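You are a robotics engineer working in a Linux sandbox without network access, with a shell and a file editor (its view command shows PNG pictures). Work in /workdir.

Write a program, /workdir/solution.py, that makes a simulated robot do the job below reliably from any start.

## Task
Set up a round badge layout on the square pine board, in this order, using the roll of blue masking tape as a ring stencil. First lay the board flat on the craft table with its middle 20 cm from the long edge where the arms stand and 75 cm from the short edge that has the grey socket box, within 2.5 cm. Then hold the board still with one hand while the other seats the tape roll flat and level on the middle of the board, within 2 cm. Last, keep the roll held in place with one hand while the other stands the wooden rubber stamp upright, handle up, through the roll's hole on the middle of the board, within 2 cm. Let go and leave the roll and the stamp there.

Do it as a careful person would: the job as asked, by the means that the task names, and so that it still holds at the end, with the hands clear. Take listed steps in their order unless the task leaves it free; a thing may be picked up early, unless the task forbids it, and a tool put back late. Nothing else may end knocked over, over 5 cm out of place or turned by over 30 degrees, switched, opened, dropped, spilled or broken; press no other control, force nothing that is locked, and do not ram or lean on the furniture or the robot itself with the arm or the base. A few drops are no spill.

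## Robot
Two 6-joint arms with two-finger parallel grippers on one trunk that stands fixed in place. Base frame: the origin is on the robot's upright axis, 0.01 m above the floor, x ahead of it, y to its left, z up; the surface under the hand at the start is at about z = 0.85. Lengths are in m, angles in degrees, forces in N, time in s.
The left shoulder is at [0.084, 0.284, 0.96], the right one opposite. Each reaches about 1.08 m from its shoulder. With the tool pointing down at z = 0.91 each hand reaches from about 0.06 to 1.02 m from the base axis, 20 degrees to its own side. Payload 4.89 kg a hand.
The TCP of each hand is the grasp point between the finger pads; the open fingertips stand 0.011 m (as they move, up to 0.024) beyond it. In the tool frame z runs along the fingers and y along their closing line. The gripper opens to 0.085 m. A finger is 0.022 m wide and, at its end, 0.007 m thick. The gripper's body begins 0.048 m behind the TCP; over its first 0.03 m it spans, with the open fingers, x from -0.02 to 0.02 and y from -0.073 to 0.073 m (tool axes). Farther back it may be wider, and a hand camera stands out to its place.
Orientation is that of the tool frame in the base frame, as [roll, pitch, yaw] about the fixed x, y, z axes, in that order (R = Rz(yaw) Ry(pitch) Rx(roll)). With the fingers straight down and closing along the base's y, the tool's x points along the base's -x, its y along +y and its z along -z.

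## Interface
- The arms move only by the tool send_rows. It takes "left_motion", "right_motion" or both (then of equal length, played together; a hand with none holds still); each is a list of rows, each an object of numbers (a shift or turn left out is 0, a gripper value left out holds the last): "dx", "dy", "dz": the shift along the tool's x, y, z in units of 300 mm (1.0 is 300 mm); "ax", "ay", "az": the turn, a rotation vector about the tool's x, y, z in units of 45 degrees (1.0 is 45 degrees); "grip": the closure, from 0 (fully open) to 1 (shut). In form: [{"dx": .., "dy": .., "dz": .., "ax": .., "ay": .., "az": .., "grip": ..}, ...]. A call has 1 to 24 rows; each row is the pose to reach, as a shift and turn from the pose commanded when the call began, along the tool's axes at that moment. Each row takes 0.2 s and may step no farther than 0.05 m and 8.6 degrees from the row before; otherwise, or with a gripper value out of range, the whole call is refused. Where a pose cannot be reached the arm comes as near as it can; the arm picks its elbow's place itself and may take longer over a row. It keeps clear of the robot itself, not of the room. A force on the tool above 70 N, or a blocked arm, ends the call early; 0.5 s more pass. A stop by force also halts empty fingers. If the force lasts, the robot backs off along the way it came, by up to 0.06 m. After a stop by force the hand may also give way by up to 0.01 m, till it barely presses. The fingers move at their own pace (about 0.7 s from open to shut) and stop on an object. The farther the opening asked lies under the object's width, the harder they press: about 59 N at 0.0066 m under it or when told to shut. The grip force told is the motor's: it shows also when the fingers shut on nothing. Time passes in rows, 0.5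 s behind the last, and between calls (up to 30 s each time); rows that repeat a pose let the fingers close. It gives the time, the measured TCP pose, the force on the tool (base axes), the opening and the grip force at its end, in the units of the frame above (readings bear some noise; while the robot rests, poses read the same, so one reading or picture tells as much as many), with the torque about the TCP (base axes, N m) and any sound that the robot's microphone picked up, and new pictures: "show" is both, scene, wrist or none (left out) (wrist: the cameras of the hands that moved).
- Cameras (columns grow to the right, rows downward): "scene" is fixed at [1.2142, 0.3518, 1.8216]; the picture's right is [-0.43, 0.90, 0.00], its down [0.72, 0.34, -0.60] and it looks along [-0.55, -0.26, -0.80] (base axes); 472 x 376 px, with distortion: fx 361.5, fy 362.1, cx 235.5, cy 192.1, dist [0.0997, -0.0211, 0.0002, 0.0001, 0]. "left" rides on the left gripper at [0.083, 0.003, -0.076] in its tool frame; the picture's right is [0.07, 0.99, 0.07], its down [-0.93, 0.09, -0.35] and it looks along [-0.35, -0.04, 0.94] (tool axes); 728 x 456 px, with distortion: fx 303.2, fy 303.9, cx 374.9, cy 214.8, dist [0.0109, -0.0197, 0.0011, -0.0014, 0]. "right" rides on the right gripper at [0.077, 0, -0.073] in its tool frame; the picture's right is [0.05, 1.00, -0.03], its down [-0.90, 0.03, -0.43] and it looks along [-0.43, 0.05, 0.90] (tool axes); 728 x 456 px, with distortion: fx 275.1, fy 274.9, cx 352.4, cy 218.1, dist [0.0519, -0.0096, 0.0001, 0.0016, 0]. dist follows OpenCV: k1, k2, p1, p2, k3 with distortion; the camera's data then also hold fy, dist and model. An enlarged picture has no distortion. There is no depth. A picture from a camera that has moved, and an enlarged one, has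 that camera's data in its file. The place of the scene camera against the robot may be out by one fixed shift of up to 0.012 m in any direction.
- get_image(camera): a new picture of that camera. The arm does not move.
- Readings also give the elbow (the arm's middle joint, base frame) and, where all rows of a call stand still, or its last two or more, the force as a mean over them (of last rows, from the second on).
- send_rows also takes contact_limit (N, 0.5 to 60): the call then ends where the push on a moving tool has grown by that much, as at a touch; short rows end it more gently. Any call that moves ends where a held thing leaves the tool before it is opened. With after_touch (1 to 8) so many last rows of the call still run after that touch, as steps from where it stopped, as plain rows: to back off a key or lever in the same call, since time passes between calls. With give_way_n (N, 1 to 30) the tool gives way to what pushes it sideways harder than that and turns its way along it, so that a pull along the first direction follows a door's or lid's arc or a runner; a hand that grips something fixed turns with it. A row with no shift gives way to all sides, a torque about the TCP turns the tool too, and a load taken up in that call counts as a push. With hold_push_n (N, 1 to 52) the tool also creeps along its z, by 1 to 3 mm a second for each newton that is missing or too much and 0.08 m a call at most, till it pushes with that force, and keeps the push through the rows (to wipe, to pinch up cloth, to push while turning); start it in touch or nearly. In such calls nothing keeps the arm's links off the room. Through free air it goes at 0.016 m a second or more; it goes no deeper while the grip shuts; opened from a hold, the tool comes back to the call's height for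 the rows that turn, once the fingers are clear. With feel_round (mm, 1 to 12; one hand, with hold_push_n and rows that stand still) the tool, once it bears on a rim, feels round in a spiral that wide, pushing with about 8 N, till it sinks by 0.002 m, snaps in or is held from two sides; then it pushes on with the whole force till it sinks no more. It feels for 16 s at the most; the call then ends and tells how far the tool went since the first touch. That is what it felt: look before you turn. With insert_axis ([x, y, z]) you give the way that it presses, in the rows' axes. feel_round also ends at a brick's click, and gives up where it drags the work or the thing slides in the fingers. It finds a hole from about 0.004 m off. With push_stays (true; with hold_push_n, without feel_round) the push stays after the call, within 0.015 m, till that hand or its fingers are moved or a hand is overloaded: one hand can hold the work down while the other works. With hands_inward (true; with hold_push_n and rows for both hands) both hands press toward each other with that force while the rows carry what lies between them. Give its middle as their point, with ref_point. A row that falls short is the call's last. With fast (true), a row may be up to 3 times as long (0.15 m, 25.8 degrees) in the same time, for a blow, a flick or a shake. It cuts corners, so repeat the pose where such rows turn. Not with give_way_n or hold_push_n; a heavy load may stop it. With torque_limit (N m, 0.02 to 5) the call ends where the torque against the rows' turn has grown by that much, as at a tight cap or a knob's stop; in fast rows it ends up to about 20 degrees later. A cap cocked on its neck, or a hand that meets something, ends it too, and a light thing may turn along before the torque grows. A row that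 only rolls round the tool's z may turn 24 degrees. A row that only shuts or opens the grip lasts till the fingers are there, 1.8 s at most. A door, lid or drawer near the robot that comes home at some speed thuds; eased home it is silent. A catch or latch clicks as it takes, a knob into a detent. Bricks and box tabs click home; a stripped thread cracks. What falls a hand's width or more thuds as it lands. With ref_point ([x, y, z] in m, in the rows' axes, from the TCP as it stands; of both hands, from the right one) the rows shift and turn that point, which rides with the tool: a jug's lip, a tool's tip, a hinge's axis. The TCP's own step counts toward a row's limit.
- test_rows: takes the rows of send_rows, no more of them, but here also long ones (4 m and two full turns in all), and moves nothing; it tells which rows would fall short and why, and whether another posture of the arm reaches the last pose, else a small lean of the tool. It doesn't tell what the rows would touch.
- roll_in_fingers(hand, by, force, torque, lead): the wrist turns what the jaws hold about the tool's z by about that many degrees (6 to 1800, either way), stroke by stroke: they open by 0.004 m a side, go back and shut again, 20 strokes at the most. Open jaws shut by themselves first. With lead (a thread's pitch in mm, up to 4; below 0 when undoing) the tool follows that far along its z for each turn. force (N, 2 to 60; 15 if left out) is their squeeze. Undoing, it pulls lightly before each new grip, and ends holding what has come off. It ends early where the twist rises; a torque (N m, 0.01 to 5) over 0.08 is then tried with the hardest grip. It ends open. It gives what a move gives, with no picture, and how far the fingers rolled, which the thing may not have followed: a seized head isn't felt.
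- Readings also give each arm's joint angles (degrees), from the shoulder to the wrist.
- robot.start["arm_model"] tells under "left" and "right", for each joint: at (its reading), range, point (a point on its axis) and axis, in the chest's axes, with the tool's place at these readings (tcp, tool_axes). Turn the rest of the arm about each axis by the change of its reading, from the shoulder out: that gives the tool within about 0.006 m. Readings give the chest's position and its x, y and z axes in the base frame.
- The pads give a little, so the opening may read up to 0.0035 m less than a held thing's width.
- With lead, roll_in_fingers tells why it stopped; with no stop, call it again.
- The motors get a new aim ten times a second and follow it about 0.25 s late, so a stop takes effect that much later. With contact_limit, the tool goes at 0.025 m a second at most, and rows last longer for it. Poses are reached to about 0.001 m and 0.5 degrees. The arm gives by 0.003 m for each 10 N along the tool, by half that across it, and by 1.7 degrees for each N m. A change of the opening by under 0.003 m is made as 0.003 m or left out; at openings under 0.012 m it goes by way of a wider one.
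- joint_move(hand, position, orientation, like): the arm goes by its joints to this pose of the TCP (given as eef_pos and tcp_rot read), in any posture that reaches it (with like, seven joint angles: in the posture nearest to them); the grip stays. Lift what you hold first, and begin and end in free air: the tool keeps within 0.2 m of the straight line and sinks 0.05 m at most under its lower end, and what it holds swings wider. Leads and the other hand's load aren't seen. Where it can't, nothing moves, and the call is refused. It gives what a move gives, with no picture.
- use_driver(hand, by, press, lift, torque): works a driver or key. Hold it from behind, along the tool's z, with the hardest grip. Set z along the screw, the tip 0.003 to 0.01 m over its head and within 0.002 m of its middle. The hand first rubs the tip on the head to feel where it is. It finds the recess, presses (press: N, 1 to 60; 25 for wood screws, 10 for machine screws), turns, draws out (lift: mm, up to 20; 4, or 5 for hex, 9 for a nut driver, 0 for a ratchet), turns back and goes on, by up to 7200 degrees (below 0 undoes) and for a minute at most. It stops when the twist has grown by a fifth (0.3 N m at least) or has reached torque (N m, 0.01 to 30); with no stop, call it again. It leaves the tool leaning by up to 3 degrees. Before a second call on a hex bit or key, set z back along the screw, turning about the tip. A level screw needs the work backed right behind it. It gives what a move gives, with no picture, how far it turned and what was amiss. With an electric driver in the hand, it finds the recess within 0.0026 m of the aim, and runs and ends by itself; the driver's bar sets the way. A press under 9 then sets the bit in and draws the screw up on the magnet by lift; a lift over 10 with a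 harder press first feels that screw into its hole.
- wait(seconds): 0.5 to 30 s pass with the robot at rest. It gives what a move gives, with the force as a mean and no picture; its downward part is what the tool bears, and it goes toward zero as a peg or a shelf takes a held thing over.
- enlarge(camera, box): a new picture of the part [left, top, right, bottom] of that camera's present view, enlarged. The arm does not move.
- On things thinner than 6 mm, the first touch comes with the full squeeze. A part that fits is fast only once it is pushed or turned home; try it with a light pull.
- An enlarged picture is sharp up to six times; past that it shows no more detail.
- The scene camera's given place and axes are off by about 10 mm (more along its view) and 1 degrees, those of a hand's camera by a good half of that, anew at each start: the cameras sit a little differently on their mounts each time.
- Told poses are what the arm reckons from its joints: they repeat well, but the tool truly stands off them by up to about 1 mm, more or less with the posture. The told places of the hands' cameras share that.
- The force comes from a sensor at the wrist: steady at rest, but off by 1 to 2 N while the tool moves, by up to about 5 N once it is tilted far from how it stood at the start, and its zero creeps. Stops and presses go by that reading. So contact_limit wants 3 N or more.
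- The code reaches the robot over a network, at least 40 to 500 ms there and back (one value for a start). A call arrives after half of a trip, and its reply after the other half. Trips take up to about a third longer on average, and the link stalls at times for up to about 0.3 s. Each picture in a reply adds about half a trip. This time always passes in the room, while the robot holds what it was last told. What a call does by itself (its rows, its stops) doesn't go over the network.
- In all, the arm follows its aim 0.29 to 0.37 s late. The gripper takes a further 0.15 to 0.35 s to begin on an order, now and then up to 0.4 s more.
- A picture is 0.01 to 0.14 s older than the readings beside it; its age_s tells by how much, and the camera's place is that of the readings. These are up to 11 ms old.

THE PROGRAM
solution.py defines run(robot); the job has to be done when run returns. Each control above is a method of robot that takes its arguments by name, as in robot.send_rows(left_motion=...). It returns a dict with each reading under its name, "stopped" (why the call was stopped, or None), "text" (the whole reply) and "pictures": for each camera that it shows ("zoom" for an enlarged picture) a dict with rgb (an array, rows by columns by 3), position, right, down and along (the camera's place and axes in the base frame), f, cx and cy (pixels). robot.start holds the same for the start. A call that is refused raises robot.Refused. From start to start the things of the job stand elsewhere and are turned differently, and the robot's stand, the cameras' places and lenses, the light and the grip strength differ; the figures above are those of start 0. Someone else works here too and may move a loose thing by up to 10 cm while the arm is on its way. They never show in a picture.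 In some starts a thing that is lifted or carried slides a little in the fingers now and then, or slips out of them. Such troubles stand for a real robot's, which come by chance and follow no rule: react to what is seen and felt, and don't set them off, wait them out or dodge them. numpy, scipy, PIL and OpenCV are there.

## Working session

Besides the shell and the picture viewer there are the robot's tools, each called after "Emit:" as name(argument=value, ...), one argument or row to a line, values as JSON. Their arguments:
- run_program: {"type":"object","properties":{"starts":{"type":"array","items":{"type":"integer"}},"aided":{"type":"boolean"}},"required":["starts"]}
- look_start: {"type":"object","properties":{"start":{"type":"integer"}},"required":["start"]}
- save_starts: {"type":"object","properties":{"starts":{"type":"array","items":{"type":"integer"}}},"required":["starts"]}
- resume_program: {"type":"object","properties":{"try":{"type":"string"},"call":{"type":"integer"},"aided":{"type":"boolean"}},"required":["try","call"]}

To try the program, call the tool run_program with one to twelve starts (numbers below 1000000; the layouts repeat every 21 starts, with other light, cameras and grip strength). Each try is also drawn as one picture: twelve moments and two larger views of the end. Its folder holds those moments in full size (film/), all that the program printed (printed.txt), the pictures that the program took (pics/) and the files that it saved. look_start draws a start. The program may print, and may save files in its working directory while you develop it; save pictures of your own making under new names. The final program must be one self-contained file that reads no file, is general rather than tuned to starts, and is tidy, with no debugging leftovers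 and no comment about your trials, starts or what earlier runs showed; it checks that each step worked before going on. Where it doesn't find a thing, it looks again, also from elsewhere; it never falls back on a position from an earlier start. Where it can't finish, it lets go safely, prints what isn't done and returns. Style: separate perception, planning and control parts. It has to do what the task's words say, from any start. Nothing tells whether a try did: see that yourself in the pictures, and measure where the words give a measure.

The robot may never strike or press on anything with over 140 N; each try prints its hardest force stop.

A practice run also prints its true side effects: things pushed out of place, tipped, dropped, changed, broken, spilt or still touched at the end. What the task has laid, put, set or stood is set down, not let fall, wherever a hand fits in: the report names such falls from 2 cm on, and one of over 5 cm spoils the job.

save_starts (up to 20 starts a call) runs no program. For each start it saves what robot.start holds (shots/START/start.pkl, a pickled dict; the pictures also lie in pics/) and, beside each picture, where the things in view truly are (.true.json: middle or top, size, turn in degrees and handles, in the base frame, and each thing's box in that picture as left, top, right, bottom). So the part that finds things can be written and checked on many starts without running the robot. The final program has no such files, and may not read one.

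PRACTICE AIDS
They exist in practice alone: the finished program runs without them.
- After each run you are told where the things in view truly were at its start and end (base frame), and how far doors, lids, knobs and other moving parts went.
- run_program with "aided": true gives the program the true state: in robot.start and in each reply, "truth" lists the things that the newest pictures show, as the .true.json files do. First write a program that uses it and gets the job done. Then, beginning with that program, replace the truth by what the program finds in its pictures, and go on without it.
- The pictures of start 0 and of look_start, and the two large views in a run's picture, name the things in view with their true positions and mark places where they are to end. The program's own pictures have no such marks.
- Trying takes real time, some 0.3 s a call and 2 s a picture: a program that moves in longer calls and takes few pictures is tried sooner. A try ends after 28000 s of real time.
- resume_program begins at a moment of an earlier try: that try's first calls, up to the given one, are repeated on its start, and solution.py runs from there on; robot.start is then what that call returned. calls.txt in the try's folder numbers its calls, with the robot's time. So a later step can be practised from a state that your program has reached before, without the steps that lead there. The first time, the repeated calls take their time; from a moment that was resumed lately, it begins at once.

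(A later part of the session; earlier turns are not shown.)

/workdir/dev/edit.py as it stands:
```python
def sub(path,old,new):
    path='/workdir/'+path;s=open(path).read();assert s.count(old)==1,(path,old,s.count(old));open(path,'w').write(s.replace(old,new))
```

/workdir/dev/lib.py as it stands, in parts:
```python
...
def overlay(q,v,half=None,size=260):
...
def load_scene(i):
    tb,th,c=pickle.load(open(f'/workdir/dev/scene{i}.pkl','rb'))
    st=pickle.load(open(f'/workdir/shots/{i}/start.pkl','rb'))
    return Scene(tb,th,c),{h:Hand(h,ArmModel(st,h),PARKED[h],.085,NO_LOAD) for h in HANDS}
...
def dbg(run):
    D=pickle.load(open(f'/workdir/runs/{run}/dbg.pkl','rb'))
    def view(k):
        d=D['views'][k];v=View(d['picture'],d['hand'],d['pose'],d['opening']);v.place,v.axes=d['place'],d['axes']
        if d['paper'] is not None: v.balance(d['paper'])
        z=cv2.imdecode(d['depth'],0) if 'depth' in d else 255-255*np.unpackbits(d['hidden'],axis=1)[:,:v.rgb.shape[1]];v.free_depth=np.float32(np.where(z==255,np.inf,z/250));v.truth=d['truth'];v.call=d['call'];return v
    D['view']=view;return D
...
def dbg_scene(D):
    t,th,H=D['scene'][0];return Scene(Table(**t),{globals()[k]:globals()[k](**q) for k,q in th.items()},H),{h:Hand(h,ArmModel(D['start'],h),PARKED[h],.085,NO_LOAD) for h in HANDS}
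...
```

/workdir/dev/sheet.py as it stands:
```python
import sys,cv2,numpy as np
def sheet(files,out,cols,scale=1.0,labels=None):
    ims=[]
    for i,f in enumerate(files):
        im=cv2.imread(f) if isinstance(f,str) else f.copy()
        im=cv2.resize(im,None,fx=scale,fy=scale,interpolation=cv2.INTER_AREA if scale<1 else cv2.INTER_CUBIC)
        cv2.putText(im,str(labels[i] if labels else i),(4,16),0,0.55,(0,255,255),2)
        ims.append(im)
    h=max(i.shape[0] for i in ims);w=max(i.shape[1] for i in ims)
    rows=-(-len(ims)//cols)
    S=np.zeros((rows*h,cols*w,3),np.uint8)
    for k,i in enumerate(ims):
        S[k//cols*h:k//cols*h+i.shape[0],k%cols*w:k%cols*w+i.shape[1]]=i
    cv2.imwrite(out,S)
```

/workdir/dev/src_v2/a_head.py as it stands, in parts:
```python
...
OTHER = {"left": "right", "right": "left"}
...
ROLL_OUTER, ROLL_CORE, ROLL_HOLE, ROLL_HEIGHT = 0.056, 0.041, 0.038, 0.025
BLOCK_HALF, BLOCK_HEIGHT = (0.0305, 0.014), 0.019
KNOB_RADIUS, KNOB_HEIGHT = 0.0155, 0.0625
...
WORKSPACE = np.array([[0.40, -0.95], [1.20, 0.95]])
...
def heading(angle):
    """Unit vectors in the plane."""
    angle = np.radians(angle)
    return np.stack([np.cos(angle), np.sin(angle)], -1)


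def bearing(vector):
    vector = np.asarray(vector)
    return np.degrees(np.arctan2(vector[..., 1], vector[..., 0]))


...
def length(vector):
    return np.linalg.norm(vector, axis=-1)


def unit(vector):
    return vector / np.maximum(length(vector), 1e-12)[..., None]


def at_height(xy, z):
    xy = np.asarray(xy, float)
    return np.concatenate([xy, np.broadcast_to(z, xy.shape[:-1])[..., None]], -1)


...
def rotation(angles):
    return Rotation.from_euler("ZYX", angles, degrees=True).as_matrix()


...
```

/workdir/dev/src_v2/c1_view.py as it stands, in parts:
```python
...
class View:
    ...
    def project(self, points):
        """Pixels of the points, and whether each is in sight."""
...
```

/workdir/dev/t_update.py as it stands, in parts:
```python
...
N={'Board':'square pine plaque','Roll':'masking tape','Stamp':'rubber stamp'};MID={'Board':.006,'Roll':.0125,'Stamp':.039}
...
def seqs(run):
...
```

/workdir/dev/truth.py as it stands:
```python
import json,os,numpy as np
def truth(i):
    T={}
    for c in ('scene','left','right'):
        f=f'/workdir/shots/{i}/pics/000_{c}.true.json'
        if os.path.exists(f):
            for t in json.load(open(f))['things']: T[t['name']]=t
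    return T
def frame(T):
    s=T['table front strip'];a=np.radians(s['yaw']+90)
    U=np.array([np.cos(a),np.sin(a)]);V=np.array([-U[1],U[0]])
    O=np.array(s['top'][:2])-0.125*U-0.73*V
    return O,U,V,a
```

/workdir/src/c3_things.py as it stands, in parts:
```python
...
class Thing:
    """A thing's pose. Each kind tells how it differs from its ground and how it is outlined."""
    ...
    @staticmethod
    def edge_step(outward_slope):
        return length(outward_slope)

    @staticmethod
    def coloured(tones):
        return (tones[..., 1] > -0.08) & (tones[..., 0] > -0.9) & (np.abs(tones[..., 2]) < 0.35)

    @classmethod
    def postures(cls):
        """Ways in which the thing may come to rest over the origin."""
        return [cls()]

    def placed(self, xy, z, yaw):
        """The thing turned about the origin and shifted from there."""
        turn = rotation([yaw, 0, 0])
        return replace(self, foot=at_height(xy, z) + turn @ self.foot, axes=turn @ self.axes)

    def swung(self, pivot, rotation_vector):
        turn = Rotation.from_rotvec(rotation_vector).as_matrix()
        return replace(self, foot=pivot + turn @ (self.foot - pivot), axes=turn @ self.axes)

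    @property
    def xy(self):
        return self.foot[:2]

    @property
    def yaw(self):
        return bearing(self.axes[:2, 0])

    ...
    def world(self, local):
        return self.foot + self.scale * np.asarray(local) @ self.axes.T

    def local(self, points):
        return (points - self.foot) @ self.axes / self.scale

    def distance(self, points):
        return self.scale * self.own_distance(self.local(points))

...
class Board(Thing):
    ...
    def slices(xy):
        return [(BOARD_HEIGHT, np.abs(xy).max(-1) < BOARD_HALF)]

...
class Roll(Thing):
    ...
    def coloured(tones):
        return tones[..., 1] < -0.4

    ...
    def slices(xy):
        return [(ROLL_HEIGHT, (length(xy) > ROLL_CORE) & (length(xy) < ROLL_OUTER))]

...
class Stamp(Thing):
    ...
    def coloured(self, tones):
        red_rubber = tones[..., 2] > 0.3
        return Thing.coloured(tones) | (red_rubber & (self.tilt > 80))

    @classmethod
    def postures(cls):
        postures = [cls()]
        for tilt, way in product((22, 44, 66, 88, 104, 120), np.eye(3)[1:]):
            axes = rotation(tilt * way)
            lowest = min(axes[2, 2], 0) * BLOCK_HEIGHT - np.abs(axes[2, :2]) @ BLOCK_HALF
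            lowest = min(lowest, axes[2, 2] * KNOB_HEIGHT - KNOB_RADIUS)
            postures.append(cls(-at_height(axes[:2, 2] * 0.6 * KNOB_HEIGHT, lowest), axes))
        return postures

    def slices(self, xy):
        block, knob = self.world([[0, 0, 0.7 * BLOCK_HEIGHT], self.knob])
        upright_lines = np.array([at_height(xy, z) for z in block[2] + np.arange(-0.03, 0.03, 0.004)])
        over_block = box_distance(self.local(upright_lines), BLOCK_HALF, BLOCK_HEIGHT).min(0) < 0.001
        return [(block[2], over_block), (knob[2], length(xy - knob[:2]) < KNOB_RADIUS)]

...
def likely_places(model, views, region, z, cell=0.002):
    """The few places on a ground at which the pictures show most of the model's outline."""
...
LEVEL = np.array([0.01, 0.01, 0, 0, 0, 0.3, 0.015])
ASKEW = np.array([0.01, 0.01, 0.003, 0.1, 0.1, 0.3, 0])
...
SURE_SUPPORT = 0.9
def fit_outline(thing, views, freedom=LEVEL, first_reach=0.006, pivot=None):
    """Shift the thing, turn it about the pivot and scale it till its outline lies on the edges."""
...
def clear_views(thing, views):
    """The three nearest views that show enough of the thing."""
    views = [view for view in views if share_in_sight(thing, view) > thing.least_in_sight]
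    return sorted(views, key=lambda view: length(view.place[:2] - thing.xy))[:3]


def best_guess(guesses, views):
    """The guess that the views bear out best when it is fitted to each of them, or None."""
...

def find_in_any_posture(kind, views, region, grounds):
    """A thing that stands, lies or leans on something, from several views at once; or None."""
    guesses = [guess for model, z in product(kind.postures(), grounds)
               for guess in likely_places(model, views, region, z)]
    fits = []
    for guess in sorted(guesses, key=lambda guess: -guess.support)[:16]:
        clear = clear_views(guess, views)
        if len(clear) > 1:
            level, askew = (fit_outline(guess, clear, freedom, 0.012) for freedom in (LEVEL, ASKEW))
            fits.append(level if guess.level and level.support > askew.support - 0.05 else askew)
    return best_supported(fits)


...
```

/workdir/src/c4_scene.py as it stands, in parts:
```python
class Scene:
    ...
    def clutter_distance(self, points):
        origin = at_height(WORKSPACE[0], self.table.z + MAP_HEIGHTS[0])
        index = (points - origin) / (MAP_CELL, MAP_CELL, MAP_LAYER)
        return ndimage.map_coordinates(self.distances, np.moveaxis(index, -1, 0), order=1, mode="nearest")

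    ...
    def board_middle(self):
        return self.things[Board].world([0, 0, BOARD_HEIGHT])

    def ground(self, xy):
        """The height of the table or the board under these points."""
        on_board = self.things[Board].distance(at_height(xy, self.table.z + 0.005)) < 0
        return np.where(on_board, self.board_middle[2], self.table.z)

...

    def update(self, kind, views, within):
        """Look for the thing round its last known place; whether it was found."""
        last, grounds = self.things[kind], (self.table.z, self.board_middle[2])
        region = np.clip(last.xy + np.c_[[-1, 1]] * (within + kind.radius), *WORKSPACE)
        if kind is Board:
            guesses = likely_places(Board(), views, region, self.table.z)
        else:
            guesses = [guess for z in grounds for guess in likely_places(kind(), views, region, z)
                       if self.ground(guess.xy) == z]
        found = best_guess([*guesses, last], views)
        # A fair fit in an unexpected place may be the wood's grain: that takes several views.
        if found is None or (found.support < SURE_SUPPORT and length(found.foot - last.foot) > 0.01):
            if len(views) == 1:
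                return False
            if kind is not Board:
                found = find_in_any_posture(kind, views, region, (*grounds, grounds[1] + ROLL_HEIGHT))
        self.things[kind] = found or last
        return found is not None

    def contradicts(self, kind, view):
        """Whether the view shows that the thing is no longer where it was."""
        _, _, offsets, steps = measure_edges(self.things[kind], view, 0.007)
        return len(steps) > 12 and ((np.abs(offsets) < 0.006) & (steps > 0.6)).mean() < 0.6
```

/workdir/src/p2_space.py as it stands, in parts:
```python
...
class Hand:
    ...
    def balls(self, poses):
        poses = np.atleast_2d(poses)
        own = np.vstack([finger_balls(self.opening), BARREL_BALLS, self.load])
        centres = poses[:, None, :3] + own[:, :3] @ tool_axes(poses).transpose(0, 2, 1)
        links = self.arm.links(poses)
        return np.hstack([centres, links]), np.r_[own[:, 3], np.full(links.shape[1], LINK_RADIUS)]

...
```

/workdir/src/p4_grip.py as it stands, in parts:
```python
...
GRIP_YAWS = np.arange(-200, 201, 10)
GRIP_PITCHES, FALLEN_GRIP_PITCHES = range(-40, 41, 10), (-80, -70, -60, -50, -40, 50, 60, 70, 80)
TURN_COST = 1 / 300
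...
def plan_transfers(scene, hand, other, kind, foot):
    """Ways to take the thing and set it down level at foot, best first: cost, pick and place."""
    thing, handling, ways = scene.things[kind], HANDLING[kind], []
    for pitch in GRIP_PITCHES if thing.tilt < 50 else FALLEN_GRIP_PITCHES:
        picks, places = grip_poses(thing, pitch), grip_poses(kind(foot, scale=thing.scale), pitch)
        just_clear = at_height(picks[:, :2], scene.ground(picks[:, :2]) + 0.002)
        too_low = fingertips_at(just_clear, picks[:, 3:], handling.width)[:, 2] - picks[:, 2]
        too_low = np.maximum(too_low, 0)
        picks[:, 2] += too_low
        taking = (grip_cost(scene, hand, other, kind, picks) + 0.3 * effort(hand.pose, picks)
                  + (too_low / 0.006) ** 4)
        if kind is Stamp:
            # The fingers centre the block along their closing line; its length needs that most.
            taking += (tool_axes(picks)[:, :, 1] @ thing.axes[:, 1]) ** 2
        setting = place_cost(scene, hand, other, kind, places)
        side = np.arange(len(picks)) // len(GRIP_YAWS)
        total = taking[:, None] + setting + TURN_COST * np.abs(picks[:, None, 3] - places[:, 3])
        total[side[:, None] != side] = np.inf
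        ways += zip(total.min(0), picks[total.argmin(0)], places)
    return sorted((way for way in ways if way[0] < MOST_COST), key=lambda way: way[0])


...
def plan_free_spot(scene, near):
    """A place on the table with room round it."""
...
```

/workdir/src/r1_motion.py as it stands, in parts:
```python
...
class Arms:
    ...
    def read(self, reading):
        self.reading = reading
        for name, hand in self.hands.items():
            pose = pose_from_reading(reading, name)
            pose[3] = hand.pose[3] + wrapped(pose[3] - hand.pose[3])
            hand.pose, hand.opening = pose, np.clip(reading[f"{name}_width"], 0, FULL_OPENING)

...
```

```bash
cd /workdir
cat > /tmp/a.py <<'E'
import sys;sys.path.insert(0,'/workdir/dev')
from lib import *
def true_stamp(t):
    c=np.array(t['centre']);z=unit(np.array(t['handles'][0])-c);a=np.radians(t['tilt']);z=np.r_[unit(z[:2])*np.sin(a),np.cos(a)]
    x=at_height(heading(t['yaw']),0);x=unit(x-(x@z)*z);return Stamp(c-.039*z,np.c_[x,np.cross(z,x),z])
D=dbg('019_start110');V=[D['view'](k) for k in (40,41,42,43,44)];q=true_stamp(V[0].truth['rubber stamp']);sc,H=dbg_scene(D)
f=fit_outline(q,V[:3],ASKEW,.012);print(f.support,f.tilt,f.foot-q.foot,[fit_outline(f,[v],ASKEW).support for v in V])
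region=q.xy+np.c_[[-1,1]]*.17;z=sc.table.z
G=[(g,i,zz-z) for i,m in enumerate(Stamp.postures()) for zz in (z,z+.012,z+.037) for g in likely_places(m,V[:3],region,zz)]
G.sort(key=lambda g:-g[0].support)
for n,(g,i,zz) in enumerate(G[:60]):
    d=length(g.world(g.knob)-q.world(q.knob)),length(g.foot-q.foot)
    if n<8 or max(d)<.02: r=fit_outline(g,V[:3],ASKEW,.012);print(n,i,round(g.tilt),round(zz,3),round(g.support,3),np.round(d,3),round(r.support,2),round(r.tilt))
sheet([overlay(f,v,size=300) for v in V],'/workdir/view/a.png',5,1)
E
python /tmp/a.py
```

```text
0.8689320388349514 57.498494788593774 [-0.0006 -0.0013 -0.0003] [np.float64(0.8918918918918919), np.float64(0.8666666666666667), np.float64(0.9078947368421053), np.float64(0.7972972972972973), np.float64(0.8727272727272727)]
0 8 88 0.0 0.158 [0.137 0.097] 0.43 87
1 2 22 0.037 0.141 [0.104 0.107] 0.41 12
2 10 104 0.0 0.14 [0.136 0.101] 0.4 93
3 8 88 0.0 0.136 [0.049 0.103] 0.45 70
4 8 88 0.012 0.115 [0.08  0.083] 0.43 91
5 7 88 0.0 0.113 [0.079 0.087] 0.38 85
6 6 66 0.0 0.111 [0.081 0.086] 0.4 40
7 8 88 0.012 0.111 [0.082 0.085] 0.43 81
```

View /workdir/view/a.png

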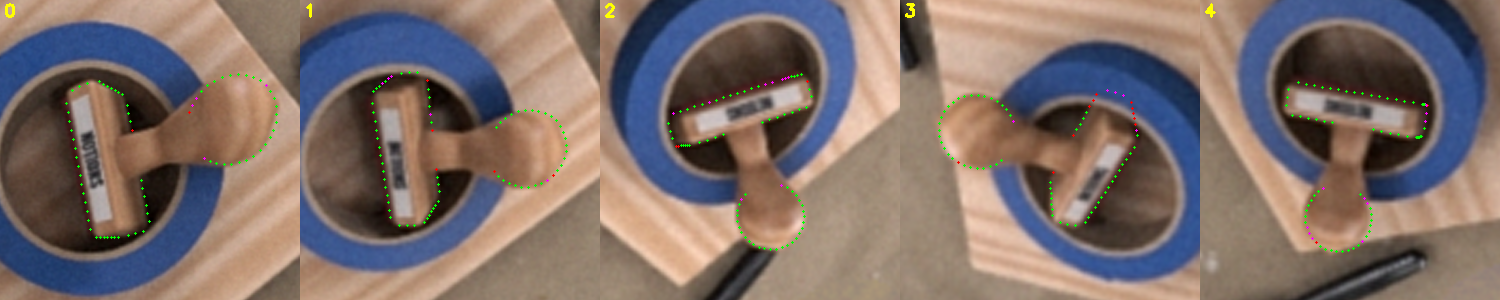

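```bash
cd /workdir && cat > /tmp/e.py <<'E'
import sys;sys.path.insert(0,'/workdir/dev')
from edit import sub
f='src/c3_things.py'
sub(f,'''        red_rubber = tones[..., 2] > 0.3
        return Thing.coloured(tones) | (red_rubber & (self.tilt > 80))
''','''        # Once it has fallen over, it also shows its white label and its red rubber.
        return Thing.coloured(tones) if self.level else ~Roll.coloured(tones)
''')
sub(f,"(22, 44, 66, 88, 104, 120)","(18, 38, 57, 74, 89, 105, 120)")
E
python /tmp/e.py; cat > dev/t_fallen.py <<'E'
# benchmark: rank of the first converging guess for recorded fallen stamps
from t_update import *
import os
def true_stamp(t):
    c=np.array(t['centre']);z=unit(np.array(t['handles'][0])-c);a=np.radians(t['tilt']);z=np.r_[unit(z[:2])*np.sin(a),np.cos(a)]
    return c-.039*z,c+.0235*z
def bench(runs):
    for run in runs:
        D=dbg(run);sc,_=dbg_scene(D);seen=[]
        for seq in seqs(run):
            if len(seq)<2 or seq[0][1]!='Stamp': continue
            U=[u for u in D['updates'] if u[0]==seq[-1][0]][-1];t=D['views'][seq[-1][0]]['truth'].get(N['Stamp'])
            if U[2]: q=Stamp(**U[3]);foot,knob=q.foot,q.world(q.knob)
            elif t and t['call']>=D['views'][seq[0][0]]['call'] and t['centre'][2]>.5: foot,knob=true_stamp(t)
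            else: continue
            if sum(length(foot-s)<.01 for s in seen)>=2: continue
            seen.append(foot);last=Stamp(**[u for u in D['updates'] if u[0]==seq[0][0]][0][3])
            yield run,[s[0] for s in seq],D,sc,last,foot,knob
if __name__=='__main__':
  for run,ks,D,sc,last,foot,knob in bench(sys.argv[1:]):
    s=f'{run} {ks[0]} T{np.degrees(np.arccos(unit(knob-foot)[2])):.0f} off{length(foot[:2]-last.xy):.2f}'
    for n,w in ((2,.14),(3,.2))[:len(ks)-1]:
        V=[D['view'](k) for k in ks[:n]];region=np.clip(last.xy+np.c_[[-1,1]]*(w+.034),*WORKSPACE);z=sc.table.z;t0=time.time()
        G=sorted([g for m in Stamp.postures() for zz in (z,z+.012,z+.037) for g in likely_places(m,V,region,zz)],key=lambda g:-g.support);r=[]
        for i,g in enumerate(G[:150]):
            if length(g.foot-foot)<.03 and length(g.world(g.knob)-knob)<.03 and len(r)<3:
                C=clear_views(g,V);f=fit_outline(g,C,ASKEW,.012) if C else g;r.append(f'{i}:n{len(C)} q{f.support:.2f} e{length(f.foot-foot)*1000:.0f}')
        s+=f' | {r} {time.time()-t0:.0f}s'
    print(s,flush=True)
E
cd dev; (python t_fallen.py 016_start{2,10,14} 017_start10{1,2,3,4,5,6,7} > /tmp/u1 2>&1 & python t_fallen.py 019_start{100,105,107,108,109,110,111,112} > /tmp/u2 2>&1; wait); cat /tmp/u1 /tmp/u2
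```

```text
016_start10 41 T120 off0.05 | ['2:n2 q0.89 e1', '3:n2 q0.74 e23', '5:n2 q0.75 e25'] 17s | ['0:n3 q0.91 e1', '2:n3 q0.63 e22', '6:n3 q0.91 e2'] 24s
017_start101 43 T91 off0.03 | ['0:n2 q0.97 e0', '1:n2 q0.88 e2', '2:n2 q0.97 e0'] 18s
017_start102 36 T0 off0.02 | ['87:n2 q0.55 e7', '98:n2 q0.49 e14', '112:n2 q0.48 e25'] 18s
017_start102 41 T103 off0.06 | ['0:n2 q0.84 e25', '1:n2 q0.96 e1', '2:n2 q0.93 e1'] 18s | ['0:n3 q0.73 e17', '1:n3 q0.96 e1', '2:n3 q0.95 e1'] 25s
017_start102 47 T104 off0.00 | ['0:n2 q0.95 e1', '1:n2 q0.76 e23', '2:n2 q0.80 e17'] 18s
017_start102 53 T91 off0.05 | ['0:n2 q0.76 e19', '1:n2 q0.73 e13', '4:n2 q0.62 e23'] 18s | ['0:n3 q0.90 e2', '1:n3 q0.91 e0', '3:n3 q0.91 e0'] 24s
017_start104 35 T16 off0.01 | ['0:n2 q0.84 e1', '2:n2 q0.83 e1', '3:n2 q0.78 e29'] 18s
017_start105 32 T102 off0.04 | ['0:n2 q0.84 e28', '1:n2 q0.83 e26', '2:n2 q0.91 e0'] 19s
017_start105 38 T100 off0.01 | ['0:n2 q0.51 e16', '1:n2 q0.59 e13', '2:n2 q0.93 e1'] 19s
017_start107 32 T121 off0.04 | ['0:n2 q0.84 e2', '1:n2 q0.87 e4', '2:n2 q0.72 e13'] 21s | ['0:n3 q0.86 e3', '1:n3 q0.87 e3', '2:n3 q0.87 e3'] 28s
017_start107 39 T121 off0.04 | ['0:n2 q0.80 e3', '1:n2 q0.78 e19', '2:n2 q0.77 e5'] 20s | ['0:n3 q0.84 e3', '1:n3 q0.84 e3', '2:n3 q0.76 e11'] 28s
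017_start107 57 T0 off0.10 | [] 20s | [] 27s
017_start107 64 T0 off0.05 | [] 19s
017_start107 75 T0 off0.09 | ['48:n2 q0.40 e22', '78:n2 q0.54 e16', '84:n2 q0.60 e23'] 19s | [] 30s
017_start107 88 T0 off0.01 | ['7:n2 q0.67 e16', '24:n2 q0.52 e12', '40:n2 q0.51 e36'] 20s | [] 28s
019_start100 41 T87 off0.09 | ['0:n2 q0.91 e6', '1:n2 q0.93 e5', '3:n2 q0.55 e9'] 17s | ['0:n3 q0.96 e2', '1:n3 q0.96 e2', '5:n3 q0.96 e2'] 24s
019_start105 46 T105 off0.01 | ['0:n2 q0.69 e22', '1:n2 q0.91 e1', '2:n2 q0.72 e13'] 18s
019_start107 43 T104 off0.04 | ['0:n1 q0.83 e14', '1:n1 q0.79 e10', '2:n1 q0.93 e0'] 18s | ['0:n1 q0.81 e14', '1:n1 q0.79 e10', '2:n1 q0.93 e0'] 25s
019_start107 51 T90 off0.05 | ['0:n2 q0.98 e0', '1:n2 q0.97 e1', '2:n2 q0.85 e1'] 18s
019_start107 57 T96 off0.02 | ['0:n2 q0.82 e5', '1:n2 q0.82 e1', '5:n2 q0.81 e6'] 18s
019_start108 40 T104 off0.05 | ['0:n1 q0.84 e2', '4:n1 q0.82 e6', '14:n1 q0.82 e8'] 18s
019_start109 38 T58 off0.02 | ['15:n2 q0.75 e4', '59:n2 q0.84 e2', '69:n2 q0.82 e2'] 18s | ['123:n3 q0.80 e1'] 24s
019_start109 45 T57 off0.02 | ['2:n2 q0.91 e0', '5:n2 q0.80 e5', '8:n2 q0.91 e0'] 18s
019_start109 52 T0 off0.05 | ['0:n2 q0.91 e4', '6:n2 q0.64 e23', '42:n2 q0.91 e4'] 19s
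019_start110 40 T57 off0.03 | ['10:n2 q0.87 e2', '110:n2 q0.86 e2'] 21s | ['5:n3 q0.86 e1', '62:n3 q0.87 e1', '68:n3 q0.88 e2'] 28s
019_start110 47 T57 off0.03 | ['21:n2 q0.86 e2', '133:n2 q0.85 e2'] 20s | ['5:n3 q0.86 e1', '58:n3 q0.85 e1', '80:n3 q0.85 e1'] 28s
019_start111 44 T88 off0.04 | ['0:n2 q0.92 e0', '1:n2 q0.91 e1', '2:n2 q0.91 e0'] 21s
019_start112 40 T15 off0.01 | ['6:n2 q0.96 e0', '45:n2 q0.69 e25', '50:n2 q0.67 e24'] 20s
019_start112 47 T92 off0.05 | ['0:n2 q0.92 e1', '1:n2 q0.91 e0', '2:n2 q0.71 e14'] 19s
```

```bash
cd /workdir && cat > /tmp/a.py <<'E'
import sys;sys.path.insert(0,'/workdir/dev')
from lib import *
ims=[]
for r,k,p in (('019_start110',40,[.84,.04,.9]),('019_start109',38,[.79,.14,.9]),('019_start109',41,[.79,.14,.9]),('017_start107',33,[.813,-.055,.895]),('017_start105',43,[.743,-.041,.866])):
    v=dbg(r)['view'](k);p=np.array(p);c=v.project(p)[0];half=.09*v.focal[0]/length(p-v.place);s=300/2/half
    M=np.array([[s,0,150-s*c[0]],[0,s,150-s*c[1]]],float);t=v.tones
    m=np.zeros_like(v.rgb);m[Thing.coloured(t)]=(90,140,180);m[(t[...,1]<=-.08)&(t[...,1]>-.4)]=(200,200,200);m[(t[...,1]<=-.4)&(t[...,1]>-.6)]=(255,200,0);m[t[...,1]<=-.6]=(255,0,0);m[(t[...,0]<-.9)]=(60,60,60);m[t[...,0]<-1.3]=0;m[t[...,2]>.35]=(0,0,255)
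    ims.append(cv2.warpAffine(m,M,(300,300)))
sheet(ims,'/workdir/view/a.png',5,1)
E
python /tmp/a.py
```

```text
(no output)
```

View /workdir/view/a.png

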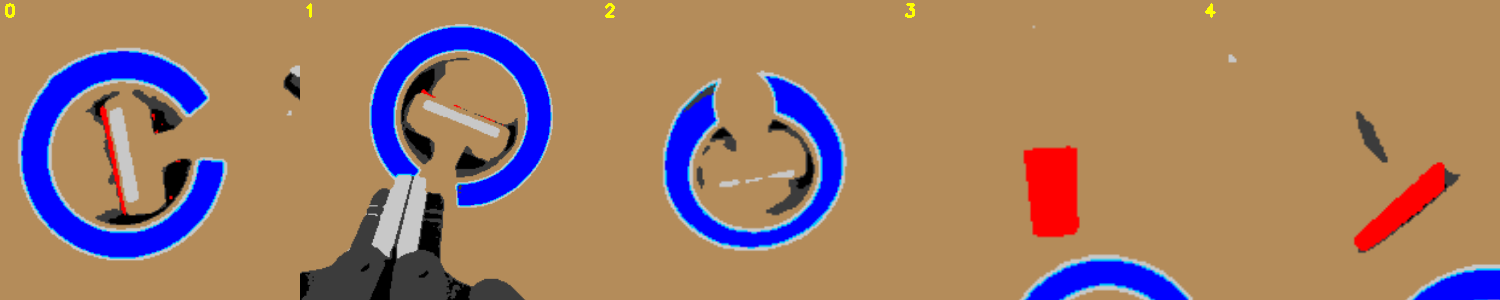

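```bash
cd /workdir && cat > /tmp/e.py <<'E'
import sys;sys.path.insert(0,'/workdir/dev')
from edit import sub
f='src/c3_things.py'
sub(f,'''        # Once it has fallen over, it also shows its white label and its red rubber.
        return Thing.coloured(tones) if self.level else ~Roll.coloured(tones)
''','''        if self.level:
            return Thing.coloured(tones)
        # Once it has fallen over, it also shows its white label and its red rubber.
        return ~Roll.coloured(tones) & ((tones[..., 0] > -0.9) | (tones[..., 2] > 0.35))
''')
sub(f,'''    for guess in sorted(guesses, key=lambda guess: -guess.support)[:16]:
        clear = clear_views(guess, views)
        if len(clear) > 1:
            level, askew = (fit_outline(guess, clear, freedom, 0.012) for freedom in (LEVEL, ASKEW))
            fits.append(level if guess.level and level.support > askew.support - 0.05 else askew)
''','''    for guess in sorted(guesses, key=lambda guess: -guess.support)[:48]:
        clear = clear_views(guess, views)
        if len(clear) > 1:
            askew = fit_outline(guess, clear, ASKEW, 0.012)
            level = fit_outline(guess, clear) if guess.level else askew
            fits.append(level if level.support > askew.support - 0.05 else askew)
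''')
E
python /tmp/e.py; cd dev; (python t_fallen.py 019_start109 017_start{107,102} > /tmp/u1 2>&1 & python t_fallen.py 019_start{110,107,112,105} > /tmp/u2 2>&1; wait); cat /tmp/u1 /tmp/u2 | grep -v ' T0 '
```

```text
019_start109 38 T58 off0.02 | ['13:n2 q0.75 e4', '58:n2 q0.83 e2', '81:n2 q0.84 e2'] 20s | [] 28s
019_start109 45 T57 off0.02 | ['1:n2 q0.91 e0', '8:n2 q0.91 e0', '9:n2 q0.79 e5'] 21s
017_start107 32 T121 off0.04 | ['0:n2 q0.84 e2', '1:n2 q0.87 e4', '2:n2 q0.72 e13'] 20s | ['0:n3 q0.86 e3', '1:n3 q0.87 e3', '2:n3 q0.87 e3'] 29s
017_start107 39 T121 off0.04 | ['0:n2 q0.80 e3', '1:n2 q0.78 e19', '2:n2 q0.77 e5'] 22s | ['0:n3 q0.84 e3', '1:n3 q0.84 e3', '2:n3 q0.76 e11'] 29s
017_start102 41 T103 off0.06 | ['0:n2 q0.84 e25', '1:n2 q0.96 e1', '2:n2 q0.93 e1'] 19s | ['0:n3 q0.73 e17', '1:n3 q0.96 e1', '2:n3 q0.95 e1'] 27s
017_start102 47 T104 off0.00 | ['0:n2 q0.95 e1', '1:n2 q0.76 e23', '2:n2 q0.80 e17'] 20s
017_start102 53 T91 off0.05 | ['0:n2 q0.76 e19', '1:n2 q0.73 e13', '5:n2 q0.62 e23'] 19s | ['0:n3 q0.91 e0', '1:n3 q0.90 e2', '4:n3 q0.91 e0'] 28s
019_start110 40 T57 off0.03 | ['30:n2 q0.87 e2'] 20s | ['17:n3 q0.86 e1', '91:n3 q0.87 e1', '117:n3 q0.85 e1'] 28s
019_start110 47 T57 off0.03 | ['58:n2 q0.86 e2'] 20s | ['22:n3 q0.86 e1', '105:n3 q0.85 e1', '143:n3 q0.87 e1'] 28s
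019_start107 43 T104 off0.04 | ['0:n1 q0.83 e14', '1:n1 q0.79 e10', '2:n1 q0.93 e0'] 20s | ['0:n1 q0.81 e14', '1:n1 q0.79 e10', '2:n1 q0.93 e0'] 29s
019_start107 51 T90 off0.05 | ['0:n2 q0.98 e0', '1:n2 q0.97 e1', '2:n2 q0.85 e1'] 21s
019_start107 57 T96 off0.02 | ['0:n2 q0.82 e5', '1:n2 q0.82 e1', '6:n2 q0.81 e6'] 21s
019_start112 40 T15 off0.01 | ['0:n2 q0.96 e0', '12:n2 q0.67 e24', '13:n2 q0.69 e25'] 20s
019_start112 47 T92 off0.05 | ['0:n2 q0.92 e1', '1:n2 q0.91 e0', '2:n2 q0.71 e14'] 20s
019_start105 46 T105 off0.01 | ['0:n2 q0.73 e27', '1:n2 q0.91 e1', '2:n2 q0.72 e13'] 20s
```

```bash
cd /workdir && cat > /tmp/e.py <<'E'
import sys;sys.path.insert(0,'/workdir/dev')
from edit import sub
f='src/c3_things.py'
s=open('/workdir/'+f).read()
a=s.index("    @classmethod\n    def postures(cls):\n        postures = [cls()]");b=s.index("    def slices(self, xy):\n        block, knob")
s=s[:a]+'''    @classmethod
    def postures(cls):
        tilts = (18, 38, 57, 74, 89, 105, 120)
        return [cls()] + [cls.tipped(tilt * way) for tilt, way in product(tilts, np.eye(3)[1:])]

    @classmethod
    def tipped(cls, angles, over_origin=0.6 * KNOB_HEIGHT):
        """The stamp on the ground at these angles, with that point of its axis over the origin."""
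        axes = rotation(angles)
        lowest = min(axes[2, 2], 0) * BLOCK_HEIGHT - np.abs(axes[2, :2]) @ BLOCK_HALF
        lowest = min(lowest, axes[2, 2] * KNOB_HEIGHT - KNOB_RADIUS)
        return cls(-at_height(axes[:2, 2] * over_origin, lowest), axes)

'''+s[b:]
open('/workdir/'+f,'w').write(s)
sub(f,'''def find_in_any_posture(kind, views, region, grounds):
    """A thing that stands, lies or leans on something, from several views at once; or None."""
    guesses = [guess for model, z in product(kind.postures(), grounds)
               for guess in likely_places(model, views, region, z)]
    fits = []
    for guess in sorted(guesses, key=lambda guess: -guess.support)[:48]:
''','''def best_guess_in_space(guesses, views):
    """The guess that fits several views at once best, level or not; or None."""
    fits = []
    for guess in guesses:
''')
f='src/c4_scene.py'
s=open('/workdir/'+f).read()
a=s.index("    def update(self");b=s.index("    def contradicts")
s=s[:a]+'''    def level_guesses(self, kind, views, region):
        if kind is Board:
            return likely_places(Board(), views, region, self.table.z)
        return [guess for z in (self.table.z, self.board_middle[2])
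                for guess in likely_places(kind(), views, region, z) if self.ground(guess.xy) == z]

    def fallen_guesses(self, kind, views, region):
        """How the thing may have come to rest on the table, on the board, on the roll or in it."""
        roll = self.things[Roll]
        grounds = self.table.z, self.board_middle[2], roll.foot[2] + ROLL_HEIGHT
        guesses = sorted((guess for model, z in product(kind.postures(), grounds)
                          for guess in likely_places(model, views, region, z)),
                         key=lambda guess: -guess.support)[:40]
        if kind is Stamp:
            neck_on_rim = Stamp.tipped([0, 0, 57], over_origin=0)
            guesses += [neck_on_rim.placed(roll.xy, roll.foot[2], yaw) for yaw in range(0, 360, 15)]
        return guesses

    def update(self, kind, views, within):
        """Look for the thing round its last known place; whether it was found."""
        last = self.things[kind]
        region = np.clip(last.xy + np.c_[[-1, 1]] * (within + kind.radius), *WORKSPACE)
        found = best_guess([*self.level_guesses(kind, views, region), last], views)
        # A fair fit where the thing was not seen before may be the wood's grain.
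        seen_there = found and last.support and length(found.foot - last.foot) < 0.01
        if not (seen_there or found and found.support > SURE_SUPPORT):
            if len(views) == 1:
                return False
            if kind is not Board:
                found = best_guess_in_space(self.fallen_guesses(kind, views, region) + [found or last], views)
        self.things[kind] = found or last
        return found is not None

'''+s[b:]
open('/workdir/'+f,'w').write(s)

f='src/p4_grip.py'
sub(f,"(-80, -70, -60, -50, -40, 50, 60, 70, 80)","(-65, -55, -45, 45, 55, 65, 75, 85)")
sub(f,"(too_low / 0.006) ** 4","(too_low / 0.011) ** 4")
E
python /tmp/e.py; cat > dev/t_right.py <<'E'
# Monte-Carlo: can a fallen stamp be righted?
from lib import *
def samples(i,n=8):
    sc,H=load_scene(i);rng=np.random.default_rng(i);z=sc.table.z;home=sc.things[Stamp].xy
    sc.things[Board]=Board().placed(sc.mark,z,sc.things[Board].yaw);sc.things[Roll]=Roll().placed(sc.mark,z+.012,0);k=0
    while k<n:
        xy=home+rng.uniform(0,.9)*(sc.mark-home)+rng.normal(size=2)*.025;u=rng.random()
        if u<.1: q=Stamp.tipped([0,0,57],0).placed(sc.mark,z+.012,rng.uniform(0,360))
        else: q=Stamp.tipped([0,0,89] if u<.75 else [0,108,0]).placed(xy,sc.ground(xy),rng.uniform(0,360))
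        C=q.world(q.balls[:,:3]);R=q.balls[:,3]
        if u>=.1 and ((sc.clutter_distance(C)-R).min()<-.005 or (sc.things[Roll].distance(C)-R).min()<-.004 or sc.things[Board].distance(C).min()<0 or sc.table.local(xy)[0]<.03): continue
        sc.things[Stamp]=q;k+=1;yield sc,H,q
if __name__=='__main__':
  for i in map(int,sys.argv[1:]):
    s=f'{i}:'
    for sc,H,q in samples(i):
        foot=plan_free_spot(sc,q.xy);W=[(w[0],h.name) for h in H.values() for w in plan_transfers(sc,h,H[OTHER[h.name]],Stamp,foot)[:1]]
        c,h=min(W,default=(99,'-'));s+=f' {c:.0f}{h[0]}'+(f'(T{q.tilt:.0f} h{bearing(q.axes[:2,2]):.0f} d{sc.clutter_distance(q.world([q.knob]))[0]*100:.0f})' if c>15 else '')
    print(s,flush=True)
E
cd dev; (python t_right.py 0 1 2 3 4 5 6 7 8 9 10 11 12 > /tmp/u1 2>&1 & python t_right.py 14 15 17 19 20 28 37 39 42 43 53 55 71 88 > /tmp/u2 2>&1; wait); cat /tmp/u1 /tmp/u2
```

```text
0: 7l 7l 5r 5r 13r 9r 99-(T89 h51 d9) 7l
1: 16r(T108 h112 d15) 5r 25l(T108 h109 d15) 11r 25r(T108 h-14 d16) 5r 8r 5r
2: 7l 5r 5r 11r 12r 9r 8r 7r
3: 5r 5r 5r 12r 7l 9r 12r 17l(T108 h154 d17)
4: 7l 7r 99-(T108 h-6 d12) 9r 6r 10r 7r 7r
5: 5r 7r 10r 5r 7r 99-(T108 h7 d17) 12r 6r
6: 6r 7r 26r(T108 h-62 d13) 22r(T108 h156 d16) 6r 5r 16r(T108 h163 d18) 16r(T108 h130 d16)
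7: 8r 12r 8r 6r 6r 7r 8r 28r(T89 h152 d3)
8: 16r(T108 h-47 d10) 5r 5r 5r 7r 99-(T108 h19 d15) 27r(T89 h9 d18) 7r
9: 7l 99-(T108 h-6 d3) 9r 99-(T108 h32 d8) 99-(T108 h70 d12) 10r 7l 24r(T89 h124 d7)
10: 16r(T89 h95 d14) 5r 10r 5r 13r 5r 5r 13r
11: 9r 19r(T89 h-40 d4) 12r 9r 7r 99-(T108 h78 d1) 5r 5r
12: 4r 6r 4r 6r 24l(T108 h23 d15) 5r 5r 7r
14: 8r 11l 21r(T108 h108 d4) 6r 6r 99-(T108 h-28 d6) 99-(T108 h-96 d3) 99-(T108 h52 d4)
15: 7l 5r 99-(T108 h7 d9) 6r 23r(T89 h-162 d7) 4r 7l 7l
17: 18r(T89 h-13 d11) 13r 9r 5r 6r 99-(T108 h6 d6) 29r(T89 h108 d3) 7r
19: 11l 26r(T89 h-120 d1) 5r 5r 5r 12r 5r 7l
20: 18r(T89 h57 d5) 5r 7l 8r 99-(T108 h30 d3) 5r 14r 99-(T89 h28 d2)
28: 8r 5r 9r 5r 4r 15r(T108 h-118 d5) 4r 7l
37: 9r 4r 8l 7r 7r 9l 5r 5r
39: 5r 5r 6r 5r 5r 99-(T108 h10 d10) 9r 8l
42: 7r 7r 5r 18r(T89 h79 d12) 5r 9r 6r 11r
43: 9r 5r 9r 99-(T108 h-1 d15) 6r 5r 5r 8l
53: 10r 17r(T108 h-83 d6) 7r 28r(T89 h-130 d2) 11l 7r 5r 7r
55: 5r 8l 5r 8l 5r 6r 5r 26r(T89 h87 d22)
71: 9r 99-(T89 h-76 d4) 10r 16r(T89 h-103 d11) 6r 8r 7l 5r
88: 5r 5r 5r 19r(T108 h113 d11) 11r 5r 10r 9r
```

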